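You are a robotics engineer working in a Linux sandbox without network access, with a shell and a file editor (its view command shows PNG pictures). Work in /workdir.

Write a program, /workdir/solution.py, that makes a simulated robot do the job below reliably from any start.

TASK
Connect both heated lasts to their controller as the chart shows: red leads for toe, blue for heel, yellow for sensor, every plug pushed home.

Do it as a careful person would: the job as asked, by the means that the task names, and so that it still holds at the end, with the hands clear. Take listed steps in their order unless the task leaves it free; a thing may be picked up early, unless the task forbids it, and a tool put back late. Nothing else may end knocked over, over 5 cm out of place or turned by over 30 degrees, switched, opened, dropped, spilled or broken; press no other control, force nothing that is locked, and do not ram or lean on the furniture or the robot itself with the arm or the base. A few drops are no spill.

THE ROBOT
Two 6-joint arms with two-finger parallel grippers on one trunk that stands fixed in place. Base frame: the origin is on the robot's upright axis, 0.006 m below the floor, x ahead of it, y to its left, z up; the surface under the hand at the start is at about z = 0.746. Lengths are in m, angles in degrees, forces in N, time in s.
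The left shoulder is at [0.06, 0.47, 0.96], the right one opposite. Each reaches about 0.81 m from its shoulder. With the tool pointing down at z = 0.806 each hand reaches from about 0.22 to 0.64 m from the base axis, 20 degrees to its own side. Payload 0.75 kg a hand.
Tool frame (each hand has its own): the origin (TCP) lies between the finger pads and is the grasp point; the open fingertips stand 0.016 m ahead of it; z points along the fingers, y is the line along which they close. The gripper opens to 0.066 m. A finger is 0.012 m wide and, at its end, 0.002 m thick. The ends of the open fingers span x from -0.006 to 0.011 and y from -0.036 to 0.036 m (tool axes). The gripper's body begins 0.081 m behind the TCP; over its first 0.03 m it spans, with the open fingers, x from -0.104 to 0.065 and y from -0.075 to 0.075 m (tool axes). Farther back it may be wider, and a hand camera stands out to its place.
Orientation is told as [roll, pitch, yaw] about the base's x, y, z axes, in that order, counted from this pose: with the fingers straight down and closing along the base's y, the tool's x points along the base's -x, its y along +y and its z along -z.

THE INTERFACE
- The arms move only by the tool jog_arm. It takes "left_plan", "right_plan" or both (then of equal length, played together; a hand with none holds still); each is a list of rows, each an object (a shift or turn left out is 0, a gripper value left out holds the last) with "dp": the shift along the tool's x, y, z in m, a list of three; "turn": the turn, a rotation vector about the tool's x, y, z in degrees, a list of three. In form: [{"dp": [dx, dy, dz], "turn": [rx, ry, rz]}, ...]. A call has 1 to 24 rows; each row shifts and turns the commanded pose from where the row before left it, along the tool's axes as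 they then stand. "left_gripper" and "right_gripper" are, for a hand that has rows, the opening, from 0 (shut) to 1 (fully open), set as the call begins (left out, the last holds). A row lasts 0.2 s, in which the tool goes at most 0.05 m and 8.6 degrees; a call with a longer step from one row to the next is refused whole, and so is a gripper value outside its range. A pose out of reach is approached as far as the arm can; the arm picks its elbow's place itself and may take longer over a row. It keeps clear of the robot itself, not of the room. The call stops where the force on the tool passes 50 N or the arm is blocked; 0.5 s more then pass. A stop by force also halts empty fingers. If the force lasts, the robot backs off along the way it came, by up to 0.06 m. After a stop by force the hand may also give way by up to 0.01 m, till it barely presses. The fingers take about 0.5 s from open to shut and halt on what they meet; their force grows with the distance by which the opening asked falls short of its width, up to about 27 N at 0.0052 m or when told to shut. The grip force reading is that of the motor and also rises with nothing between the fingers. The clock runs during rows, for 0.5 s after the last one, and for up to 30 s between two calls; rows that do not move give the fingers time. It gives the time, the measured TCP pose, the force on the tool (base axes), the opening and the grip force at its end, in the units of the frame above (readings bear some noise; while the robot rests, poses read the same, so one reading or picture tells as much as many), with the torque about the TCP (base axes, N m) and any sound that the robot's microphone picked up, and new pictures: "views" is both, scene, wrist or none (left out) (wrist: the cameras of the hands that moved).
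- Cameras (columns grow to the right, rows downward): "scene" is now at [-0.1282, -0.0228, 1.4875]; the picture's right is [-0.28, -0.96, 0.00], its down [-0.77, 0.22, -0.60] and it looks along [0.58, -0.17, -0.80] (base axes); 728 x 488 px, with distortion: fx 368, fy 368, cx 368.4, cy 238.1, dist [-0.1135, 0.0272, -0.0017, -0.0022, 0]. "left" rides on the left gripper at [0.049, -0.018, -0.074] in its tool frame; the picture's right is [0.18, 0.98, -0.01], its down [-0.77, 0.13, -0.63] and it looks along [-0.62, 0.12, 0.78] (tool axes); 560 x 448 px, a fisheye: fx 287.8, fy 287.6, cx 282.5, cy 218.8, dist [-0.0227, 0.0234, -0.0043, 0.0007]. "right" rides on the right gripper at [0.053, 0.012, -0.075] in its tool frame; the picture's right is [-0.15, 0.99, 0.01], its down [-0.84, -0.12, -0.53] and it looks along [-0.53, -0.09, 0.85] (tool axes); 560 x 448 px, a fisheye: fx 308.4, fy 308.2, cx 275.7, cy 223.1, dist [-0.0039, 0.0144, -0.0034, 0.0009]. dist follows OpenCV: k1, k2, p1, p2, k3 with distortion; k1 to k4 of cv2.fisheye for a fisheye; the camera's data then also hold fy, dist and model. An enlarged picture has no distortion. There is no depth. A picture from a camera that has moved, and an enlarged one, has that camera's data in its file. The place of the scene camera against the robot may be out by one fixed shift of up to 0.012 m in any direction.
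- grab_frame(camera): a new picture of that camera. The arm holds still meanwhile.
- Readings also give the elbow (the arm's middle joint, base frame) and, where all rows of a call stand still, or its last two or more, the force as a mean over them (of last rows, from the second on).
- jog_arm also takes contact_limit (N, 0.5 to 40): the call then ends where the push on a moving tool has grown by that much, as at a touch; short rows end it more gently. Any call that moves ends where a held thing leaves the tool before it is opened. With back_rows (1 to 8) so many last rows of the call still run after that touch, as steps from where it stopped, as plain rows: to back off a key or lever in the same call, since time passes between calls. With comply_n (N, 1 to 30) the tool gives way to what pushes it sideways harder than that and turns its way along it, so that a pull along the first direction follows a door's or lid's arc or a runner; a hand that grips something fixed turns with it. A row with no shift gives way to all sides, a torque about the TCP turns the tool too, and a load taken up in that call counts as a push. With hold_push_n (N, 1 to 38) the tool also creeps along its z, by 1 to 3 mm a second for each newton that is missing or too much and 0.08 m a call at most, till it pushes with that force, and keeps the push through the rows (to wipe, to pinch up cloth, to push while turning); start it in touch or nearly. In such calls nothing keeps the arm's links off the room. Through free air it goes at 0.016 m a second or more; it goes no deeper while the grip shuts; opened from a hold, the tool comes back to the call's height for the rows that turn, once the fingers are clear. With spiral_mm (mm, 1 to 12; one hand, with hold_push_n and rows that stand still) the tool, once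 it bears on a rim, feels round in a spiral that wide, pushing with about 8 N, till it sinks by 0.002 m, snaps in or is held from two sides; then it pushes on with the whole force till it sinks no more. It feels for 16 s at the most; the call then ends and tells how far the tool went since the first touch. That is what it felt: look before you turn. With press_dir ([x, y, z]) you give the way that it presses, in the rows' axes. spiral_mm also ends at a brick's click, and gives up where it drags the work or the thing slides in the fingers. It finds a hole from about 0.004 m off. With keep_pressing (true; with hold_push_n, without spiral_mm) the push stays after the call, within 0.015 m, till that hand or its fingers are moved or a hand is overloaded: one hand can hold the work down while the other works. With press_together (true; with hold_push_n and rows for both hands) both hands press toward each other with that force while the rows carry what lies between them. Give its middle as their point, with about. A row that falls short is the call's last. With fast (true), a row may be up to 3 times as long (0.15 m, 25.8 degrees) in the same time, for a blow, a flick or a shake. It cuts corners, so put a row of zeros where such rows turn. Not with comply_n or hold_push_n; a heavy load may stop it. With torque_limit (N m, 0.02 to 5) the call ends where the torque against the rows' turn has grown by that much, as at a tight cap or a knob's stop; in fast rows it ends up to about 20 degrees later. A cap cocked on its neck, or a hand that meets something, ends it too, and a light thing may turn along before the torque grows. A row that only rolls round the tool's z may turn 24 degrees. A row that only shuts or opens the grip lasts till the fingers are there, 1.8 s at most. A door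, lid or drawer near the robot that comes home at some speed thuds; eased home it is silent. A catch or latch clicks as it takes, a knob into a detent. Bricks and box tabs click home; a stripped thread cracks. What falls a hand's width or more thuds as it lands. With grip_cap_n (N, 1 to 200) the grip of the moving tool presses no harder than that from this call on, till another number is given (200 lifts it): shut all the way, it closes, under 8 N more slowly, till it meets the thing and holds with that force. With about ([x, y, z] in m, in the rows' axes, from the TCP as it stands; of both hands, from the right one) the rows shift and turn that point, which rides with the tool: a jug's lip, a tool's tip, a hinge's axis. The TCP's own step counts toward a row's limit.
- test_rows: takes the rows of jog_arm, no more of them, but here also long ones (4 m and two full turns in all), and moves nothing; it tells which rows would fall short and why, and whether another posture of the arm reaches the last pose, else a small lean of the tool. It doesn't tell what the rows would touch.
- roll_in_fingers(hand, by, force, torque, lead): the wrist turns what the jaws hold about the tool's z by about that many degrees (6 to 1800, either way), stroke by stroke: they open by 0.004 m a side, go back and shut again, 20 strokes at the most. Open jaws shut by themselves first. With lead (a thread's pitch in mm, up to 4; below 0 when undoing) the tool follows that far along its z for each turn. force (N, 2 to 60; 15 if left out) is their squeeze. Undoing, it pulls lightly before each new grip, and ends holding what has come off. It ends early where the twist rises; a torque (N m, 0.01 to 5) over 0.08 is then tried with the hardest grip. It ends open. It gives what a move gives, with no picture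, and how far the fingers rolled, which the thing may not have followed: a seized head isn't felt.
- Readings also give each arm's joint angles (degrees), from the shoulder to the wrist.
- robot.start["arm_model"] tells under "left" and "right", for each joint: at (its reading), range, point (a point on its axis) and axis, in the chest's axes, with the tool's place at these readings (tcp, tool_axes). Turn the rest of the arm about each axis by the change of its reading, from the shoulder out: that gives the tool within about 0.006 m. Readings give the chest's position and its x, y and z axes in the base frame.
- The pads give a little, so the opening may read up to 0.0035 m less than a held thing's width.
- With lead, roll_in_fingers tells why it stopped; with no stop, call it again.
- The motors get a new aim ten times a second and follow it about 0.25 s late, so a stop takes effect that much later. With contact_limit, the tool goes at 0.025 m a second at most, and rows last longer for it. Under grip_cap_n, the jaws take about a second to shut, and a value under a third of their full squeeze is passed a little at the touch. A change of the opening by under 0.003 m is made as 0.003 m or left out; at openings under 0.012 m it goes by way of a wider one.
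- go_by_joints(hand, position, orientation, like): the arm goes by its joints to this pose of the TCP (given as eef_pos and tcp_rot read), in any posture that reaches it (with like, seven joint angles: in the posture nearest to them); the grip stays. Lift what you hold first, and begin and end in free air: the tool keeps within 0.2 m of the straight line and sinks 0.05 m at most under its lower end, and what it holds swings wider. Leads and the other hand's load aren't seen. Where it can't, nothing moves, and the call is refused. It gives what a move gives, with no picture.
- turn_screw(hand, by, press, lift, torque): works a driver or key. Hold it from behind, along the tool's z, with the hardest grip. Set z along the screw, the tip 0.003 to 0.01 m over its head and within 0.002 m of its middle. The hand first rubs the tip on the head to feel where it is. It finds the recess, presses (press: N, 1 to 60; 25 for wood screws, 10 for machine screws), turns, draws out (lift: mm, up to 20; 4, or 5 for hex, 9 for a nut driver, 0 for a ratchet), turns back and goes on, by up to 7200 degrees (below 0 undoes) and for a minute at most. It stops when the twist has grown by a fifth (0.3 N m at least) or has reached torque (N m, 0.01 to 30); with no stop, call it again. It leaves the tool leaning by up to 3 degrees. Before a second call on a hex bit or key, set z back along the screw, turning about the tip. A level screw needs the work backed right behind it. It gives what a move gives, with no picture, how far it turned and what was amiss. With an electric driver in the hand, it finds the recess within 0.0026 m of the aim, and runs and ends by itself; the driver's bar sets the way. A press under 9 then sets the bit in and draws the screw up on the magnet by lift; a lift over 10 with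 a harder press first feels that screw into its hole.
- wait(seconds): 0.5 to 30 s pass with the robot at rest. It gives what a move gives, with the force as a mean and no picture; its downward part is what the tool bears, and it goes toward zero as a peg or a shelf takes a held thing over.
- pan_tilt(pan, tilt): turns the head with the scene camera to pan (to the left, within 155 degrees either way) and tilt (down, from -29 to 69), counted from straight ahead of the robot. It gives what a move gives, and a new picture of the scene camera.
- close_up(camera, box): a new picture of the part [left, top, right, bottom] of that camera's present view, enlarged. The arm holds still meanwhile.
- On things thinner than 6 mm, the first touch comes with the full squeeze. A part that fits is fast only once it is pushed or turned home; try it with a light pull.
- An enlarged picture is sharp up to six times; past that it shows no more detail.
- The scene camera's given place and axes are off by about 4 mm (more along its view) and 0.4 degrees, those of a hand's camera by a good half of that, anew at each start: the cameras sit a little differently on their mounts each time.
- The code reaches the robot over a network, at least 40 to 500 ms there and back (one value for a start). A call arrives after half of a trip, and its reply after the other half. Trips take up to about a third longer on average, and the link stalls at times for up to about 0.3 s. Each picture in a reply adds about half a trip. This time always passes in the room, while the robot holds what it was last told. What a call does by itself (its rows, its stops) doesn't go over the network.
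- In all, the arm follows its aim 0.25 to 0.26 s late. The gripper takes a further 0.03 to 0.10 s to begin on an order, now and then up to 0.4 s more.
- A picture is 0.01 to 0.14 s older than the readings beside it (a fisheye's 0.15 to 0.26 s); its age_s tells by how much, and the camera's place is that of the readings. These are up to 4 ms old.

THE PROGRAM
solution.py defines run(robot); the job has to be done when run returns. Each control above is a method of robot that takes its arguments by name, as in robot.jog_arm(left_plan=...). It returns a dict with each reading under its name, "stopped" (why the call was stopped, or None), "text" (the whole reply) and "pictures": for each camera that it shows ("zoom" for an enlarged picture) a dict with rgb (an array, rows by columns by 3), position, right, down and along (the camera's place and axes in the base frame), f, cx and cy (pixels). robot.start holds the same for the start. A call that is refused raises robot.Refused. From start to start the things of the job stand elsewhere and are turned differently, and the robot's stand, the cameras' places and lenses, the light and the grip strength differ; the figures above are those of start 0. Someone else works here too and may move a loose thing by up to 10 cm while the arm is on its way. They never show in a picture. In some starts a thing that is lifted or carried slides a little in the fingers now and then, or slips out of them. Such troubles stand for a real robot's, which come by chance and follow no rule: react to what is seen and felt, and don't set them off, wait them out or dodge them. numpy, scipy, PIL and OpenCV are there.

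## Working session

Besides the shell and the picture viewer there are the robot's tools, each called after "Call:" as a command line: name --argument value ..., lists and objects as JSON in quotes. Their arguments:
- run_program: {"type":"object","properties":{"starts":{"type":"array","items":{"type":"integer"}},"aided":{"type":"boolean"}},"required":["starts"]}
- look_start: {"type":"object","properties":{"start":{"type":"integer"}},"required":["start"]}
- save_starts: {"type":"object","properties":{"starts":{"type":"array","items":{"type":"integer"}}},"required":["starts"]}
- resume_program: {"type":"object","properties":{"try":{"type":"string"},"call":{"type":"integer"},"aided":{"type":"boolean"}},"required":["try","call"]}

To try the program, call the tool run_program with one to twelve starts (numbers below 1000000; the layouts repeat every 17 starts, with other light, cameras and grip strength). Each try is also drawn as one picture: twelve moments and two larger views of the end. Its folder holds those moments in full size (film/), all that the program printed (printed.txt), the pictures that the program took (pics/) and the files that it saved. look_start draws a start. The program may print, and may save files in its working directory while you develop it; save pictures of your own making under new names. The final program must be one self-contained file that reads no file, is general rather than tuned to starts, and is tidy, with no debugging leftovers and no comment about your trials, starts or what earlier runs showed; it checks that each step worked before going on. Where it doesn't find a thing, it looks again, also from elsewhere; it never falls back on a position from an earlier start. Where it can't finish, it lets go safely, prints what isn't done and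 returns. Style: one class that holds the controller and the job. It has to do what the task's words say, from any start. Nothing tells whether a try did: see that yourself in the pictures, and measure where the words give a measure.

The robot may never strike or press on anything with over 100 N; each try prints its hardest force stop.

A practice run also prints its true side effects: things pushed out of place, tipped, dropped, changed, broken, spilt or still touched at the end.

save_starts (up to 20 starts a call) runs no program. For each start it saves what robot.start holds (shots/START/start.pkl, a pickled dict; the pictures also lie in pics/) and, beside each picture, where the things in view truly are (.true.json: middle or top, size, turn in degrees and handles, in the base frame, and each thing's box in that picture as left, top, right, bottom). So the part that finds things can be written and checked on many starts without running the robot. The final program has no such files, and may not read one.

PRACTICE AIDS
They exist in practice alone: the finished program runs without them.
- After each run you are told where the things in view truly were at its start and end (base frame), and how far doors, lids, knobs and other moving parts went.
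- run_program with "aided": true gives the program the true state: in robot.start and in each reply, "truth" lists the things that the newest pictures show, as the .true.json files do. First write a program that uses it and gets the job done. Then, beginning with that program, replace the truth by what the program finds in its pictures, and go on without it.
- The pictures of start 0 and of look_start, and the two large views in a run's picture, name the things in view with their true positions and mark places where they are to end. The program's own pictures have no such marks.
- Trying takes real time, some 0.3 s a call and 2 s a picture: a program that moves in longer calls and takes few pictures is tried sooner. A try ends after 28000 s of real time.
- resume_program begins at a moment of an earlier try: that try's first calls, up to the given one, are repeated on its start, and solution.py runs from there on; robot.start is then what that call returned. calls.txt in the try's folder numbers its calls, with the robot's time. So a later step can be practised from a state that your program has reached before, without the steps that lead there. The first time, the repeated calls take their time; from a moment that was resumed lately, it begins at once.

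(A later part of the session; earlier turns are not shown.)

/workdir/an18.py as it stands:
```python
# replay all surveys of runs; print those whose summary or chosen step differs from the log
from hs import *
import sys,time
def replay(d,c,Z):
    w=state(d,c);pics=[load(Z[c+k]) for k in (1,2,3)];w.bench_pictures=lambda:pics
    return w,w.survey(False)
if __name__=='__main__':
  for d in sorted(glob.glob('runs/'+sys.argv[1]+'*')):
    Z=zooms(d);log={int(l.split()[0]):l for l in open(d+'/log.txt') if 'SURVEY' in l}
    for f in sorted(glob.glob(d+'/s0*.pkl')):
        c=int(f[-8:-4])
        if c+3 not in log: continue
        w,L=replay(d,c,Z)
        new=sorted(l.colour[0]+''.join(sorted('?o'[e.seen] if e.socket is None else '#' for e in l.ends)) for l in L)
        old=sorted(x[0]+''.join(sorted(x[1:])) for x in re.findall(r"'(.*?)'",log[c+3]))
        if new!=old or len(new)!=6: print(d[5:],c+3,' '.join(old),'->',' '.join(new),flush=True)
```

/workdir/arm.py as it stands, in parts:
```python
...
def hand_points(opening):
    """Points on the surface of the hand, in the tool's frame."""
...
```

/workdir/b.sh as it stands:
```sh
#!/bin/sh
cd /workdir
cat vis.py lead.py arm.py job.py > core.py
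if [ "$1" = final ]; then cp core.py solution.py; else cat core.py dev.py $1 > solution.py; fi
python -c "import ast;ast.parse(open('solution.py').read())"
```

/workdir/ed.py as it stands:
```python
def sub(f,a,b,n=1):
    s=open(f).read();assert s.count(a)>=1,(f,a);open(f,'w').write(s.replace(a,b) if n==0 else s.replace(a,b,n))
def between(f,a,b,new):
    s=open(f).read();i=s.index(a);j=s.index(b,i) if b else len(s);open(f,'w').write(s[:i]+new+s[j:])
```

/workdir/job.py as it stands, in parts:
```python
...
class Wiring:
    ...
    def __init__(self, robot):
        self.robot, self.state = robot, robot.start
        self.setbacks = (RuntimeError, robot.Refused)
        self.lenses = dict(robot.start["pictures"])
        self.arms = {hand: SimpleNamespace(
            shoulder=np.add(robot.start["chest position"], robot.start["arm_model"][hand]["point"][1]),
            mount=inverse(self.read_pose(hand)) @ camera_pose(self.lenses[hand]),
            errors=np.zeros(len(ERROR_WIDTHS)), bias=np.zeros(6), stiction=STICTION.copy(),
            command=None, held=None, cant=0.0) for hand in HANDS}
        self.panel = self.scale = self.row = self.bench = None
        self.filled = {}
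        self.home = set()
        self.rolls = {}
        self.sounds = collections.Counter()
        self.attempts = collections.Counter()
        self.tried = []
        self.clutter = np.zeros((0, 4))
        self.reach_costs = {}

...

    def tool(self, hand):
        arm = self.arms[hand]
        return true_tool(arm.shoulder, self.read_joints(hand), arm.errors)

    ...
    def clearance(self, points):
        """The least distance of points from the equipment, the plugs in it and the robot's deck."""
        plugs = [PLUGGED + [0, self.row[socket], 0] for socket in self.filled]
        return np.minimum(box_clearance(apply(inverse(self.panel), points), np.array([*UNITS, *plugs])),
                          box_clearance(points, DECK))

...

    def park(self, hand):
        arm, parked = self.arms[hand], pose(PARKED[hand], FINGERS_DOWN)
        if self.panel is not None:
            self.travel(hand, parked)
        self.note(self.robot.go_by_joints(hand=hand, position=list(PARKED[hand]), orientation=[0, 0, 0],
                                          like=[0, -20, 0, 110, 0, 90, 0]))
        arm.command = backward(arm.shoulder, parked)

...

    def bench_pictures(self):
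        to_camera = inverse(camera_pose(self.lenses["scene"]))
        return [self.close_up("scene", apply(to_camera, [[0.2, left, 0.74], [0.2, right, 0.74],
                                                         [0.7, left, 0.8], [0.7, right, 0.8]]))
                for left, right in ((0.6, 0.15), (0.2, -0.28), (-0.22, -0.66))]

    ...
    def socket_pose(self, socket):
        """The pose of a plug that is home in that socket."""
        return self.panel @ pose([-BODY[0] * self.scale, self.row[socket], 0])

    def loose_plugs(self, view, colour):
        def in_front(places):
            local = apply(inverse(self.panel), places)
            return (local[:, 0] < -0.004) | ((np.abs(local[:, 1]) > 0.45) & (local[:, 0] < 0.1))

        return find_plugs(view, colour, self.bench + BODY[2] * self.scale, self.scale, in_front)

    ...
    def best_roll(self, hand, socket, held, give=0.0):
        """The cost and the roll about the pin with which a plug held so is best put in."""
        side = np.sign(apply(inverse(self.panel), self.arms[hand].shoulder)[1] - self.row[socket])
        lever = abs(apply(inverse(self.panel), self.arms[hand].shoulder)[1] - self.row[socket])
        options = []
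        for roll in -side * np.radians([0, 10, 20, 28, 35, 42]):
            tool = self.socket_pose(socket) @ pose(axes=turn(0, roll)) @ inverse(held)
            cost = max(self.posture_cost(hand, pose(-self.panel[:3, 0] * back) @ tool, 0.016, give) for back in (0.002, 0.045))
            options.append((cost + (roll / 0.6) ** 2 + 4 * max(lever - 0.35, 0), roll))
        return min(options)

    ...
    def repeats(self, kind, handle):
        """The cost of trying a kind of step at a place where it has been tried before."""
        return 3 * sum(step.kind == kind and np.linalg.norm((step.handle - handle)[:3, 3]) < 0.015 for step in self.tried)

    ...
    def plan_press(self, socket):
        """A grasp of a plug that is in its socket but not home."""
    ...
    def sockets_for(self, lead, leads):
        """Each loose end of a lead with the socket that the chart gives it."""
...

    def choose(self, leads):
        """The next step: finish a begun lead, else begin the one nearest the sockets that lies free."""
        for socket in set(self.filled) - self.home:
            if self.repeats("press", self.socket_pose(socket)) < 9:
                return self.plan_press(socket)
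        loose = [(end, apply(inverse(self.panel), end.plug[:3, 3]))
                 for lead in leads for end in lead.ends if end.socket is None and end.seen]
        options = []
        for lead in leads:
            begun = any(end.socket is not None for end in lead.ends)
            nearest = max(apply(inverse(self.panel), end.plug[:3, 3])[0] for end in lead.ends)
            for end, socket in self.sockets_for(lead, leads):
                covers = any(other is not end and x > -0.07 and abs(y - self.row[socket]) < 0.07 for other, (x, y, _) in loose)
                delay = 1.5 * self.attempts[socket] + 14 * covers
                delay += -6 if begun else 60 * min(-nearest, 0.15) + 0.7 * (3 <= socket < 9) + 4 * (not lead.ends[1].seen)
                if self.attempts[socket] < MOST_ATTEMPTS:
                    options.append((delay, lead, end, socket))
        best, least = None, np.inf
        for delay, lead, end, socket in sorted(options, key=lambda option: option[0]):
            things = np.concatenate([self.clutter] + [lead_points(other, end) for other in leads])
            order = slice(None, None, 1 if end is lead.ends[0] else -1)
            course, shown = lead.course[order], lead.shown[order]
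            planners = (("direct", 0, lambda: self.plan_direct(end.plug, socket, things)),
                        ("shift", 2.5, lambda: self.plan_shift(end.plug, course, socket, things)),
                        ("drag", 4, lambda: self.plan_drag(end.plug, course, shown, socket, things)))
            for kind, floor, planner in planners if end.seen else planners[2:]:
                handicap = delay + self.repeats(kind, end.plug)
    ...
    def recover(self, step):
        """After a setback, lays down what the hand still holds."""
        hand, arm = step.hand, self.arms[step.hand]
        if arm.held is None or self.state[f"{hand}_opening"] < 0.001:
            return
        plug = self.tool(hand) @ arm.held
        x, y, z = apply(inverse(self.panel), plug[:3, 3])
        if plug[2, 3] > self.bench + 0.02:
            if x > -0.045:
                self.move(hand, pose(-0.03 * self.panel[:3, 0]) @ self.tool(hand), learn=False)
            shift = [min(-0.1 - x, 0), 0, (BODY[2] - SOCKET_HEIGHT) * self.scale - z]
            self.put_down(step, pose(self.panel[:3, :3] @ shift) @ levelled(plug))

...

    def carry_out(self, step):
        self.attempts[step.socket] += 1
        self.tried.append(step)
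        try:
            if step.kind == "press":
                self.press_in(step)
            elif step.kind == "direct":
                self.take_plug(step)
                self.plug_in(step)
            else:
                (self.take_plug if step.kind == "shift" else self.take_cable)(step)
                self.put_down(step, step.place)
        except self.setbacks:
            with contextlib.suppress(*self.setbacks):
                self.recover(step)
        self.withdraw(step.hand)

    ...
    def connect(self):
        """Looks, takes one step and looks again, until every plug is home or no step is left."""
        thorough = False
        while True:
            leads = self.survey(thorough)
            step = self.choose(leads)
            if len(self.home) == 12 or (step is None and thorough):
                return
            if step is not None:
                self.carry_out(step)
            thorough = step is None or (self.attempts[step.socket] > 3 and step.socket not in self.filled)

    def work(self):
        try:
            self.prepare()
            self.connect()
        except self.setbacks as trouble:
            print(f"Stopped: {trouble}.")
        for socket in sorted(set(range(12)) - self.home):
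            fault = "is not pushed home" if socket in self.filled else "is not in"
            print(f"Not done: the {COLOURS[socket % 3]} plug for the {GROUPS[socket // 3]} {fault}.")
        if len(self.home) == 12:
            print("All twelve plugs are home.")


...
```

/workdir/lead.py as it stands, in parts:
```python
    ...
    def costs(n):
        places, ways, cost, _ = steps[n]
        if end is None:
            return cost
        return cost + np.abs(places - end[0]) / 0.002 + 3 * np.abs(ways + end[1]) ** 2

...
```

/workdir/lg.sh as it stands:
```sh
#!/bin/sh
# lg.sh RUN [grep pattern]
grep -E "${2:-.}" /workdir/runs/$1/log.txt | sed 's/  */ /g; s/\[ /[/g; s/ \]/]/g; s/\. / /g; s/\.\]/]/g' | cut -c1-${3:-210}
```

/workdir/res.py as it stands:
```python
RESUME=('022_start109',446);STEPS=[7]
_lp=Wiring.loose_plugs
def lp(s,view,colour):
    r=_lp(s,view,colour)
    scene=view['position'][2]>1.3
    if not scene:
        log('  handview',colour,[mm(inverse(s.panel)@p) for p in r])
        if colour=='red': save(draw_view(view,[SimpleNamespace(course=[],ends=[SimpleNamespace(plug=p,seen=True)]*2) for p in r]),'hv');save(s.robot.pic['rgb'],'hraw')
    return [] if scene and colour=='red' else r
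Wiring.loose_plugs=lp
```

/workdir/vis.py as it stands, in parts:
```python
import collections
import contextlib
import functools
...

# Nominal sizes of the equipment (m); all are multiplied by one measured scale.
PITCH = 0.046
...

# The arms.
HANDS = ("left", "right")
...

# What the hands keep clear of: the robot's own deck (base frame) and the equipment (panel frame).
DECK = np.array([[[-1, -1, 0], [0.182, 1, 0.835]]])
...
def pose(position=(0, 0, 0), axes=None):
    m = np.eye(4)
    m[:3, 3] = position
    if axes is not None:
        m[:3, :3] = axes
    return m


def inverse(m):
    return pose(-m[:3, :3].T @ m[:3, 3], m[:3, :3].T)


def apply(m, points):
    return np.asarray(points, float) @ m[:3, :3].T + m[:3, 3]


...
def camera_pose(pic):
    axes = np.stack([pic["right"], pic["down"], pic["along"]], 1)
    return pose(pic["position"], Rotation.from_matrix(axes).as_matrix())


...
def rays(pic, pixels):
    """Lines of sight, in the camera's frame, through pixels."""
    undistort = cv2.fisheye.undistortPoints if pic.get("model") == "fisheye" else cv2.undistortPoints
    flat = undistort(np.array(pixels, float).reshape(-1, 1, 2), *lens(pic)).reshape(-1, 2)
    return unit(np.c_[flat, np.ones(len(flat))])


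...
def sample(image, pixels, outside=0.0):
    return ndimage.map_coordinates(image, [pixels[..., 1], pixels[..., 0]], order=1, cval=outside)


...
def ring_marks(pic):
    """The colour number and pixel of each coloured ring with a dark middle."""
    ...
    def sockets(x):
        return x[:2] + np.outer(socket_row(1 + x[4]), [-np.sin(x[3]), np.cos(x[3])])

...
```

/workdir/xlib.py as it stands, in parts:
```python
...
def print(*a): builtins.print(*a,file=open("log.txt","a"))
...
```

```bash
cd /workdir && ./lg.sh 025_start109 "SURVEY|STEP|handview [a-z]* \['|SETBACK|END|Error|PUSH" 200; ls runs/025_start109/*hv*
```

```text
 449 SURVEY False home [1, 2, 4, 5, 6, 7, 8, 9, 10, 11] ['r##', 'b##', 'b##', 'y##', 'y##'] t=3
 454 handview red ['[-193.8 335.8 -31.8] [0 0 69.9]']
 458 handview red ['[-271.9 1.8 -31.8] [-0 -0 -103.1]']
 460 SURVEY True home [1, 2, 4, 5, 6, 7, 8, 9, 10, 11] ['r##', 'roo', 'b##', 'b##', 'y##', 'y##'] t=20
 460 STEP left red 0 cost 3.2 at [-193.8 335.8 -31.8] [0 0 69.9] grasp [0 12 -0] z13 SHIFT-shift [-125 335.8 -31.8] [0 0 62.1]
 477 SURVEY False home [1, 2, 4, 5, 6, 7, 8, 9, 10, 11] ['r##', 'b##', 'b##', 'y##', 'y##'] t=54
 482 handview red ['[-123.9 331.8 -31.8] [0 0 57.9]']
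 486 handview red ['[-261.5 21.1 -31.8] [-0 -0 -110.1]']
 488 SURVEY True home [1, 2, 4, 5, 6, 7, 8, 9, 10, 11] ['r##', 'roo', 'b##', 'b##', 'y##', 'y##'] t=71
 488 STEP left red 0 cost 0.9 at [-123.9 331.8 -31.8] [0 0 57.9] grasp [-35 0 -0] z11 
 508 PUSH True [2.5 -0 0.4] 6:[4.2 0.1 0.4] 11:[7 -0.1 0.5] end [7.3 0.2 0.6]
 515 SURVEY False home [0, 1, 2, 4, 5, 6, 7, 8, 9, 10, 11] ['r##', 'r#?', 'b##', 'b##', 'y##', 'y##'] t=131
 515 STEP left red 3 cost 4.6 at [-197.5 153.1 -31.8] [-0 -0 -130.5] grasp [-30 0 -0] z9 SHIFT-drag [-160 233.1 -31.8] [-0 -0 -123.7]
 530 SURVEY False home [0, 1, 2, 4, 5, 6, 7, 8, 9, 10, 11] ['r##', 'r#?', 'b##', 'b##', 'y##', 'y##'] t=167
 530 STEP left red 3 cost 5.1 at [-214.8 156 -31.8] [-0 -0 -128.2] grasp [-42 0 -0] z8 SHIFT-drag [-160 196 -31.8] [-0 -0 -137.2]
 546 SURVEY False home [0, 1, 2, 4, 5, 6, 7, 8, 9, 10, 11] ['r##', 'r#?', 'b##', 'b##', 'y##', 'y##'] t=208
 546 STEP left red 3 cost 4.6 at [-174 259.3 -31.8] [-0 -0 -122.5] grasp [-15 0 -0] z9 SHIFT-drag [-125 299.3 -31.8] [-0 -0 -111.3]
 560 SURVEY False home [0, 1, 2, 4, 5, 6, 7, 8, 9, 10, 11] ['r##', 'r#?', 'b##', 'b##', 'y##', 'y##'] t=246
 560 END 11 missing [3] steps 22 t=246
runs/025_start109/d0454_hv.jpg
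runs/025_start109/d0458_hv.jpg
runs/025_start109/d0482_hv.jpg
runs/025_start109/d0486_hv.jpg
```

```bash
cd /workdir && python - <<'E'
from ed import *
sub('job.py','(self.attempts[step.socket] > 3 and step.socket not in self.filled)','step.kind == "drag"')
E
sed -i 's/STEPS=\[7\]/STEPS=[14]/' res.py; ./b.sh res.py
```

```text
(no output)
```

Call:
resume_program --try "022_start109" --call 446

```text
start 109: the program ran to its end; ended at 1326 s after 205 calls; force stops 0; side effects: none; picture: runs/026_start109/film.png
truly, at the start (base frame, m): red lead middle [0.229, 0.239, 0.742]; red plug middle [0.248, 0.408, 0.746], turned -94.0 degrees; red plug middle [0.189, 0.072, 0.746], turned -145.0 degrees; blue lead middle [0.415, 0.372, 0.743]; blue plug middle [0.404, 0.531, 0.746], turned -13.0 degrees; blue plug middle [0.385, 0.205, 0.746], turned -109.0 degrees; yellow lead middle [0.396, 0.233, 0.742]; yellow plug middle [0.356, 0.402, 0.746], turned -34.0 degrees; yellow plug middle [0.396, 0.058, 0.746], turned -109.0 degrees; red lead middle [0.37, -0.071, 0.743]; red plug middle [0.33, 0.096, 0.746], turned -88.0 degrees; red plug middle [0.412, -0.233, 0.746], turned -97.0 degrees; blue lead middle [0.308, -0.072, 0.742]; blue plug middle [0.265, 0.097, 0.746], turned -58.0 degrees; blue plug middle [0.354, -0.24, 0.746], turned -93.0 degrees; yellow lead middle [0.295, -0.186, 0.742]
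truly, at the end (base frame, m): red lead middle [0.362, 0.288, 0.765]; red plug middle [0.43, 0.384, 0.78], turned 46.0 degrees; red plug middle [0.44, 0.186, 0.78], turned 93.0 degrees; blue lead middle [0.363, 0.237, 0.759]; blue plug middle [0.433, 0.34, 0.781], turned 57.0 degrees; blue plug middle [0.442, 0.142, 0.78], turned -162.0 degrees; yellow lead middle [0.391, 0.163, 0.772]; yellow plug middle [0.436, 0.295, 0.781], turned 94.0 degrees; yellow plug middle [0.445, 0.098, 0.781], turned 79.0 degrees; red lead middle [0.387, -0.025, 0.767]; red plug middle [0.445, 0.054, 0.781], turned 90.0 degrees; red plug middle [0.453, -0.145, 0.781], turned -88.0 degrees; blue lead middle [0.378, -0.074, 0.774]; blue plug middle [0.447, 0.009, 0.781], turned 178.0 degrees; blue plug middle [0.454, -0.19, 0.78], turned -140.0 degrees; yellow lead middle [0.372, -0.138, 0.77]
All twelve plugs are home.
```

```bash
cd /workdir && ./lg.sh 026_start109 "SURVEY|STEP|handview [a-z]* \['|SETBACK|END|Error|PUSH" 200 | tail -n +12
```

```text
 515 SURVEY False home [0, 1, 2, 4, 5, 6, 7, 8, 9, 10, 11] ['r##', 'r#?', 'b##', 'b##', 'y##', 'y##'] t=143
 515 STEP left red 3 cost 4.6 at [-196.6 152.7 -31.8] [-0 -0 -134.8] grasp [-30 0 -0] z9 SHIFT-drag [-160 232.7 -31.8] [-0 -0 -123.2]
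 532 handview red ['[-243.8 88 -31.8] [-0 -0 -104.7]']
 534 SURVEY True home [0, 1, 2, 4, 5, 6, 7, 8, 9, 10, 11] ['r##', 'r#o', 'b##', 'b##', 'y##', 'y##'] t=194
 534 STEP left red 3 cost 3.3 at [-243.8 88 -31.8] [-0 -0 -104.7] grasp [-15 -22 -0] z16 SHIFT-shift [-160 88 -31.8] [-0 -0 -91.4]
 551 SURVEY False home [0, 1, 2, 4, 5, 6, 7, 8, 9, 10, 11] ['r##', 'r#?', 'b##', 'b##', 'y##', 'y##'] t=236
 551 STEP left red 3 cost 4.1 at [-174 168.9 -31.8] [-0 -0 -94.5] grasp [-30 0 -0] z9 SHIFT-drag [-160 208.9 -31.8] [-0 -0 -100.3]
 567 handview red ['[-215.3 81.6 -31.8] [-0 -0 -92.1]']
 569 SURVEY True home [0, 1, 2, 4, 5, 6, 7, 8, 9, 10, 11] ['r##', 'r#o', 'b##', 'b##', 'y##', 'y##'] t=285
 569 STEP left red 3 cost 2.4 at [-215.3 81.6 -31.8] [-0 -0 -92.1] grasp [0 -12 -0] z13 SHIFT-shift [-160 81.6 -31.8] [-0 -0 -90.6]
 586 SURVEY False home [0, 1, 2, 4, 5, 6, 7, 8, 9, 10, 11] ['r##', 'r#?', 'b##', 'b##', 'y##', 'y##'] t=320
 586 STEP left red 3 cost 4.0 at [-175.1 146.1 -31.8] [-0 -0 -95.3] grasp [-30 0 -0] z9 SHIFT-drag [-160 226.1 -31.8] [-0 -0 -97.6]
 602 handview red ['[-239.3 82 -31.8] [-0 -0 -104.1]']
 604 SURVEY True home [0, 1, 2, 4, 5, 6, 7, 8, 9, 10, 11] ['r##', 'r#o', 'b##', 'b##', 'y##', 'y##'] t=369
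 604 STEP left red 3 cost 5.2 at [-179.7 210.6 -31.8] [-0 -0 -109.8] grasp [-30 0 -0] z9 SHIFT-drag [-125 290.6 -31.8] [-0 -0 -118.7]
 620 handview red ['[-195.4 146.9 -31.8] [-0 -0 -127.3]']
 622 SURVEY True home [0, 1, 2, 4, 5, 6, 7, 8, 9, 10, 11] ['r##', 'r#o', 'b##', 'b##', 'y##', 'y##'] t=421
 622 STEP left red 3 cost 0.2 at [-195.4 146.9 -31.8] [-0 -0 -127.3] grasp [-35 0 -0] z11 
 644 PUSH True [2.2 -0.5 -0.1] 6:[4.2 -0.6 -0.4] 11:[5.4 -0.8 -0.3] 15:[9.2 -0.7 0.3] end [9 -0.3 0.4]
 651 SURVEY False home [0, 1, 2, 3, 4, 5, 6, 7, 8, 9, 10, 11] ['r##', 'r##', 'b##', 'b##', 'y##', 'y##'] t=486
 651 END 12 missing [] steps 26 t=486
```

```bash
cd /workdir; ./b.sh final; awk 'length>120 {print FILENAME":"FNR": "length": "$0}' vis.py lead.py arm.py job.py; python -m pyflakes solution.py 2>&1 | head; python - <<'E'
import ast,re,collections
s=open('solution.py').read();t=ast.parse(s)
names=collections.Counter(re.findall(r'\w+',s))
for n in ast.walk(t):
    if isinstance(n,ast.FunctionDef):
        if names[n.name]<2: print('unused fn',n.name)
        body=collections.Counter(x.id for x in ast.walk(n) if isinstance(x,ast.Name) and isinstance(x.ctx,ast.Load))
        for a in n.args.args:
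            if a.arg!='self' and not body[a.arg]: print('unused arg',n.name,a.arg)
        for x in ast.walk(n):
            if isinstance(x,ast.Name) and isinstance(x.ctx,ast.Store) and x.id!='_' and not body[x.id]: print('unused var',n.name,x.id)
for n in t.body:
    if isinstance(n,ast.Assign):
        for x in ast.walk(n.targets[0]):
            if isinstance(x,ast.Name) and names[x.id]<2: print('unused const',x.id)
print([n.name for n in ast.walk(t) if isinstance(n,ast.FunctionDef) and not ast.get_docstring(n) and n.end_lineno-n.lineno>3])
E
python --version
```

```text
vis.py:292: 121:                 if (np.linalg.norm(middle - inner[0]) < 0.08 * outer[1][1] and sample(layer, middle[None]) < level - 0.12
lead.py:85: 134:         costs = (costs[:, None] + np.minimum(5 * bends ** 2, 1.6)).ravel() + 1 - sample(support, np.c_[pixels.imag, pixels.real], 0.4)
job.py:197: 121:             marks = [(k, camera_pose(pic)[:3, :3] @ rays(pic, pixel)[0]) for pic in pics for k, pixel in ring_marks(pic)]
job.py:222: 121:             tool = pose(self.panel[:3, 0] * min(self.clearance(apply(tool, hand_points(FULL_OPENING))) - 0.05, 0)) @ tool
job.py:339: 142:         if room + give < 0.005 or twisted > 168 + 2000 * give or not 10 < q[4] < 122 or points[:-FINGER_POINTS, 2].min() < self.bench + 0.018:
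job.py:351: 127:             cost = max(self.posture_cost(hand, pose(-self.panel[:3, 0] * back) @ tool, 0.016, give) for back in (0.002, 0.045))
job.py:374: 122:         return 3 * sum(step.kind == kind and np.linalg.norm((step.handle - handle)[:3, 3]) < 0.015 for step in self.tried)
job.py:503: 127:                 covers = any(other is not end and x > -0.07 and abs(y - self.row[socket]) < 0.07 for other, (x, y, _) in loose)
job.py:505: 122:                 delay += -6 if begun else 60 * min(-nearest, 0.15) + 0.7 * (3 <= socket < 9) + 4 * (not lead.ends[1].seen)
python3.13: No module named pyflakes
unused fn run
unused fn __init__
unused var recover y
['pose', 'mean', 'costs', '__init__', 'park', 'bench_pictures', 'loose_plugs', 'grasp_cost', 'carry_out', 'prepare', 'work', 'cost']
Python 3.13.15
```

```bash
cd /workdir && python - <<'E'
from ed import *
sub('vis.py','import collections\n','''"""Connects two heated lasts to their controller with six colour-coded leads.

The head camera finds the row of sockets and follows each cable from plug to plug. Each hand first
learns on the sockets how its readings are off. Then, one plug at a time and with a new look before
each step, a hand homes in on the plug, measures how it sits in the fingers, guides its pin to the
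socket by sight and pushes until it is heard to snap in. A plug that lies awkwardly is first laid
down elsewhere or drawn out by its cable.

Poses are 4 x 4 matrices; lengths are in metres.
"""
import collections
''')
sub('vis.py','''                if (np.linalg.norm(middle - inner[0]) < 0.08 * outer[1][1] and sample(layer, middle[None]) < level - 0.12
''','''                if (np.linalg.norm(middle - inner[0]) < 0.08 * outer[1][1]
                        and sample(layer, middle[None]) < level - 0.12
''')
sub('lead.py','''        costs = (costs[:, None] + np.minimum(5 * bends ** 2, 1.6)).ravel() + 1 - sample(support, np.c_[pixels.imag, pixels.real], 0.4)
''','''        costs = (costs[:, None] + np.minimum(5 * bends ** 2, 1.6)).ravel()
        costs += 1 - sample(support, np.c_[pixels.imag, pixels.real], 0.4)
''')
sub('job.py','''            marks = [(k, camera_pose(pic)[:3, :3] @ rays(pic, pixel)[0]) for pic in pics for k, pixel in ring_marks(pic)]
''','''            marks = [(k, camera_pose(pic)[:3, :3] @ rays(pic, pixel)[0])
                     for pic in pics for k, pixel in ring_marks(pic)]
''')
sub('job.py','''            tool = pose(self.panel[:3, 0] * min(self.clearance(apply(tool, hand_points(FULL_OPENING))) - 0.05, 0)) @ tool
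''','''            room = self.clearance(apply(tool, hand_points(FULL_OPENING)))
            tool = pose(self.panel[:3, 0] * min(room - 0.05, 0)) @ tool
''')
sub('job.py','''        if room + give < 0.005 or twisted > 168 + 2000 * give or not 10 < q[4] < 122 or points[:-FINGER_POINTS, 2].min() < self.bench + 0.018:
''','''        if (room + give < 0.005 or points[:-FINGER_POINTS, 2].min() < self.bench + 0.018
                or twisted > 168 + 2000 * give or not 10 < q[4] < 122):
''')
sub('job.py','''        side = np.sign(apply(inverse(self.panel), self.arms[hand].shoulder)[1] - self.row[socket])
        lever = abs(apply(inverse(self.panel), self.arms[hand].shoulder)[1] - self.row[socket])
        options = []
        for roll in -side * np.radians([0, 10, 20, 28, 35, 42]):
''','''        lever = self.row[socket] - apply(inverse(self.panel), self.arms[hand].shoulder)[1]
        options = []
        for roll in np.sign(lever) * np.radians([0, 10, 20, 28, 35, 42]):
''')
sub('job.py','4 * max(lever - 0.35, 0)','4 * max(abs(lever) - 0.35, 0)')
sub('job.py','''@ tool, 0.016, give) for back in (0.002, 0.045))
''','''@ tool, 0.016, give)
                       for back in (0.002, 0.045))
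''')
sub('job.py','''< 0.015 for step in self.tried)
''','''< 0.015
                       for step in self.tried)
''')
between('job.py','    def choose(self, leads):','        best, least = None, np.inf\n        for delay','''    def waiting_ends(self, leads):
        """The loose ends with their sockets, each with a delay that says how late its turn is.

        A begun lead comes first, then the one nearest the sockets. A socket waits while
        another plug lies under it.
        """
        loose = [(end, apply(inverse(self.panel), end.plug[:3, 3]))
                 for lead in leads for end in lead.ends if end.socket is None and end.seen]
        for lead in leads:
            begun = any(end.socket is not None for end in lead.ends)
            distance = min(0.15, *(-apply(inverse(self.panel), end.plug[:3, 3])[0] for end in lead.ends))
            for end, socket in self.sockets_for(lead, leads):
                covers = any(other is not end and x > -0.07 and abs(y - self.row[socket]) < 0.07
                             for other, (x, y, _) in loose)
                delay = -6 if begun else 60 * distance + 0.7 * (3 <= socket < 9) + 4 * (not lead.ends[1].seen)
                if self.attempts[socket] < MOST_ATTEMPTS:
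                    yield delay + 1.5 * self.attempts[socket] + 14 * covers, lead, end, socket

    def choose(self, leads):
        """The next step: press a plug that is not home, else the cheapest move of a loose end."""
        for socket in set(self.filled) - self.home:
            if self.repeats("press", self.socket_pose(socket)) < 9:
                return self.plan_press(socket)
''')
sub('job.py','sorted(options, key=lambda option: option[0]):','sorted(self.waiting_ends(leads), key=lambda option: option[0]):')
sub('job.py','x, y, z = apply(inverse(self.panel), plug[:3, 3])\n        if plug','x, _, z = apply(inverse(self.panel), plug[:3, 3])\n        if plug')
sub('job.py','''    def park(self, hand):
''','''    def park(self, hand):
        """Takes the hand to its own side, clear of the work and out of the head camera's view of it."""
''')
sub('job.py','''    def bench_pictures(self):
''','''    def bench_pictures(self):
        """Enlarged pictures of the left, middle and right of the bench."""
''')
sub('job.py','''    def loose_plugs(self, view, colour):
''','''    def loose_plugs(self, view, colour):
        """The plugs of a colour that lie before or beside the equipment."""
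''')
sub('job.py','''    def carry_out(self, step):
''','''    def carry_out(self, step):
        """Takes one step and leaves the hand empty and parked, whether the step worked or not."""
''')
sub('job.py','''    def work(self):
''','''    def work(self):
        """Does the job and prints how far it got."""
''')
sub('job.py','''    def tool(self, hand):
''','''    def tool(self, hand):
        """Where the tool truly is, by its readings and what has been learnt of their errors."""
''')
sub('job.py','''        self.filled = {}
        self.home = set()
        self.rolls = {}
''','''        self.filled = {}  # the sockets with a plug in them, and how far it stands out
        self.rolls = {}  # how each of those plugs is turned about its pin
        self.home = set()  # the sockets whose plug has snapped in
''')
between('vis.py','# The arms.','# What the hands keep','''# The arms and hands.
HANDS = ("left", "right")
UPPER_ARM = np.array([0.05955, 0, 0.3])
FOREARM, HAND, FINGERTIP, FULL_OPENING, PAD_GIVE = 0.3, 0.1998, 0.016, 0.066, 0.0006
FINGER_EDGE = ((0.011, 0.0007, 0.01), (-0.003, 0.0028, -0.037))
FINGER_POINTS = 36
PALM = np.array([[[-0.034, -0.075, -0.11], [0.034, 0.075, -0.086]], [[0.03, -0.028, -0.09], [0.066, 0.028, -0.066]]])
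FINGERS_DOWN = np.diag([-1.0, 1, -1])
MOST_LEAN = np.radians(69.5)

# How the joints trail their aims: N m a radian, sag a metre of lever, friction, and the waist's limit.
STIFFNESS = np.array([75, 220, 200, 60, 37, 10.4])
SAG = np.radians([0, 2.3, 1.4, 3.5, 4, 0])
STICTION = np.radians([0.25, 0.76, 0.45, 0, 0, 0])
MOST_LAG = np.radians(6.9)

# How far off the shoulder's place, the joints' zeros, their sag and the camera's mount may be.
ERROR_WIDTHS = np.r_[[0.01] * 3, np.radians([1.5, 1.5, 1.5, 3, 3, 3, 1, 1.5, 1.5, 4, 4, 1]), [0.002] * 3, [0.004] * 3]

# How the hands work.
PARKED = {"left": (0.3, 0.5, 1.06), "right": (0.3, -0.5, 1.06)}
OPENING = 0.026
MOST_SKEW = np.radians(12)
MOST_ATTEMPTS = 18

''')
sub('vis.py','# Nominal sizes of the equipment (m); all are multiplied by one measured scale.','# Nominal sizes of the equipment; those of sockets and plugs are multiplied by one measured scale.')
E
./b.sh; awk 'length>120 {print FILENAME":"FNR": "length": "$0}' vis.py lead.py arm.py job.py; python an18.py 023_start124 2>&1 | tail -5
```

```text
(no output)
```

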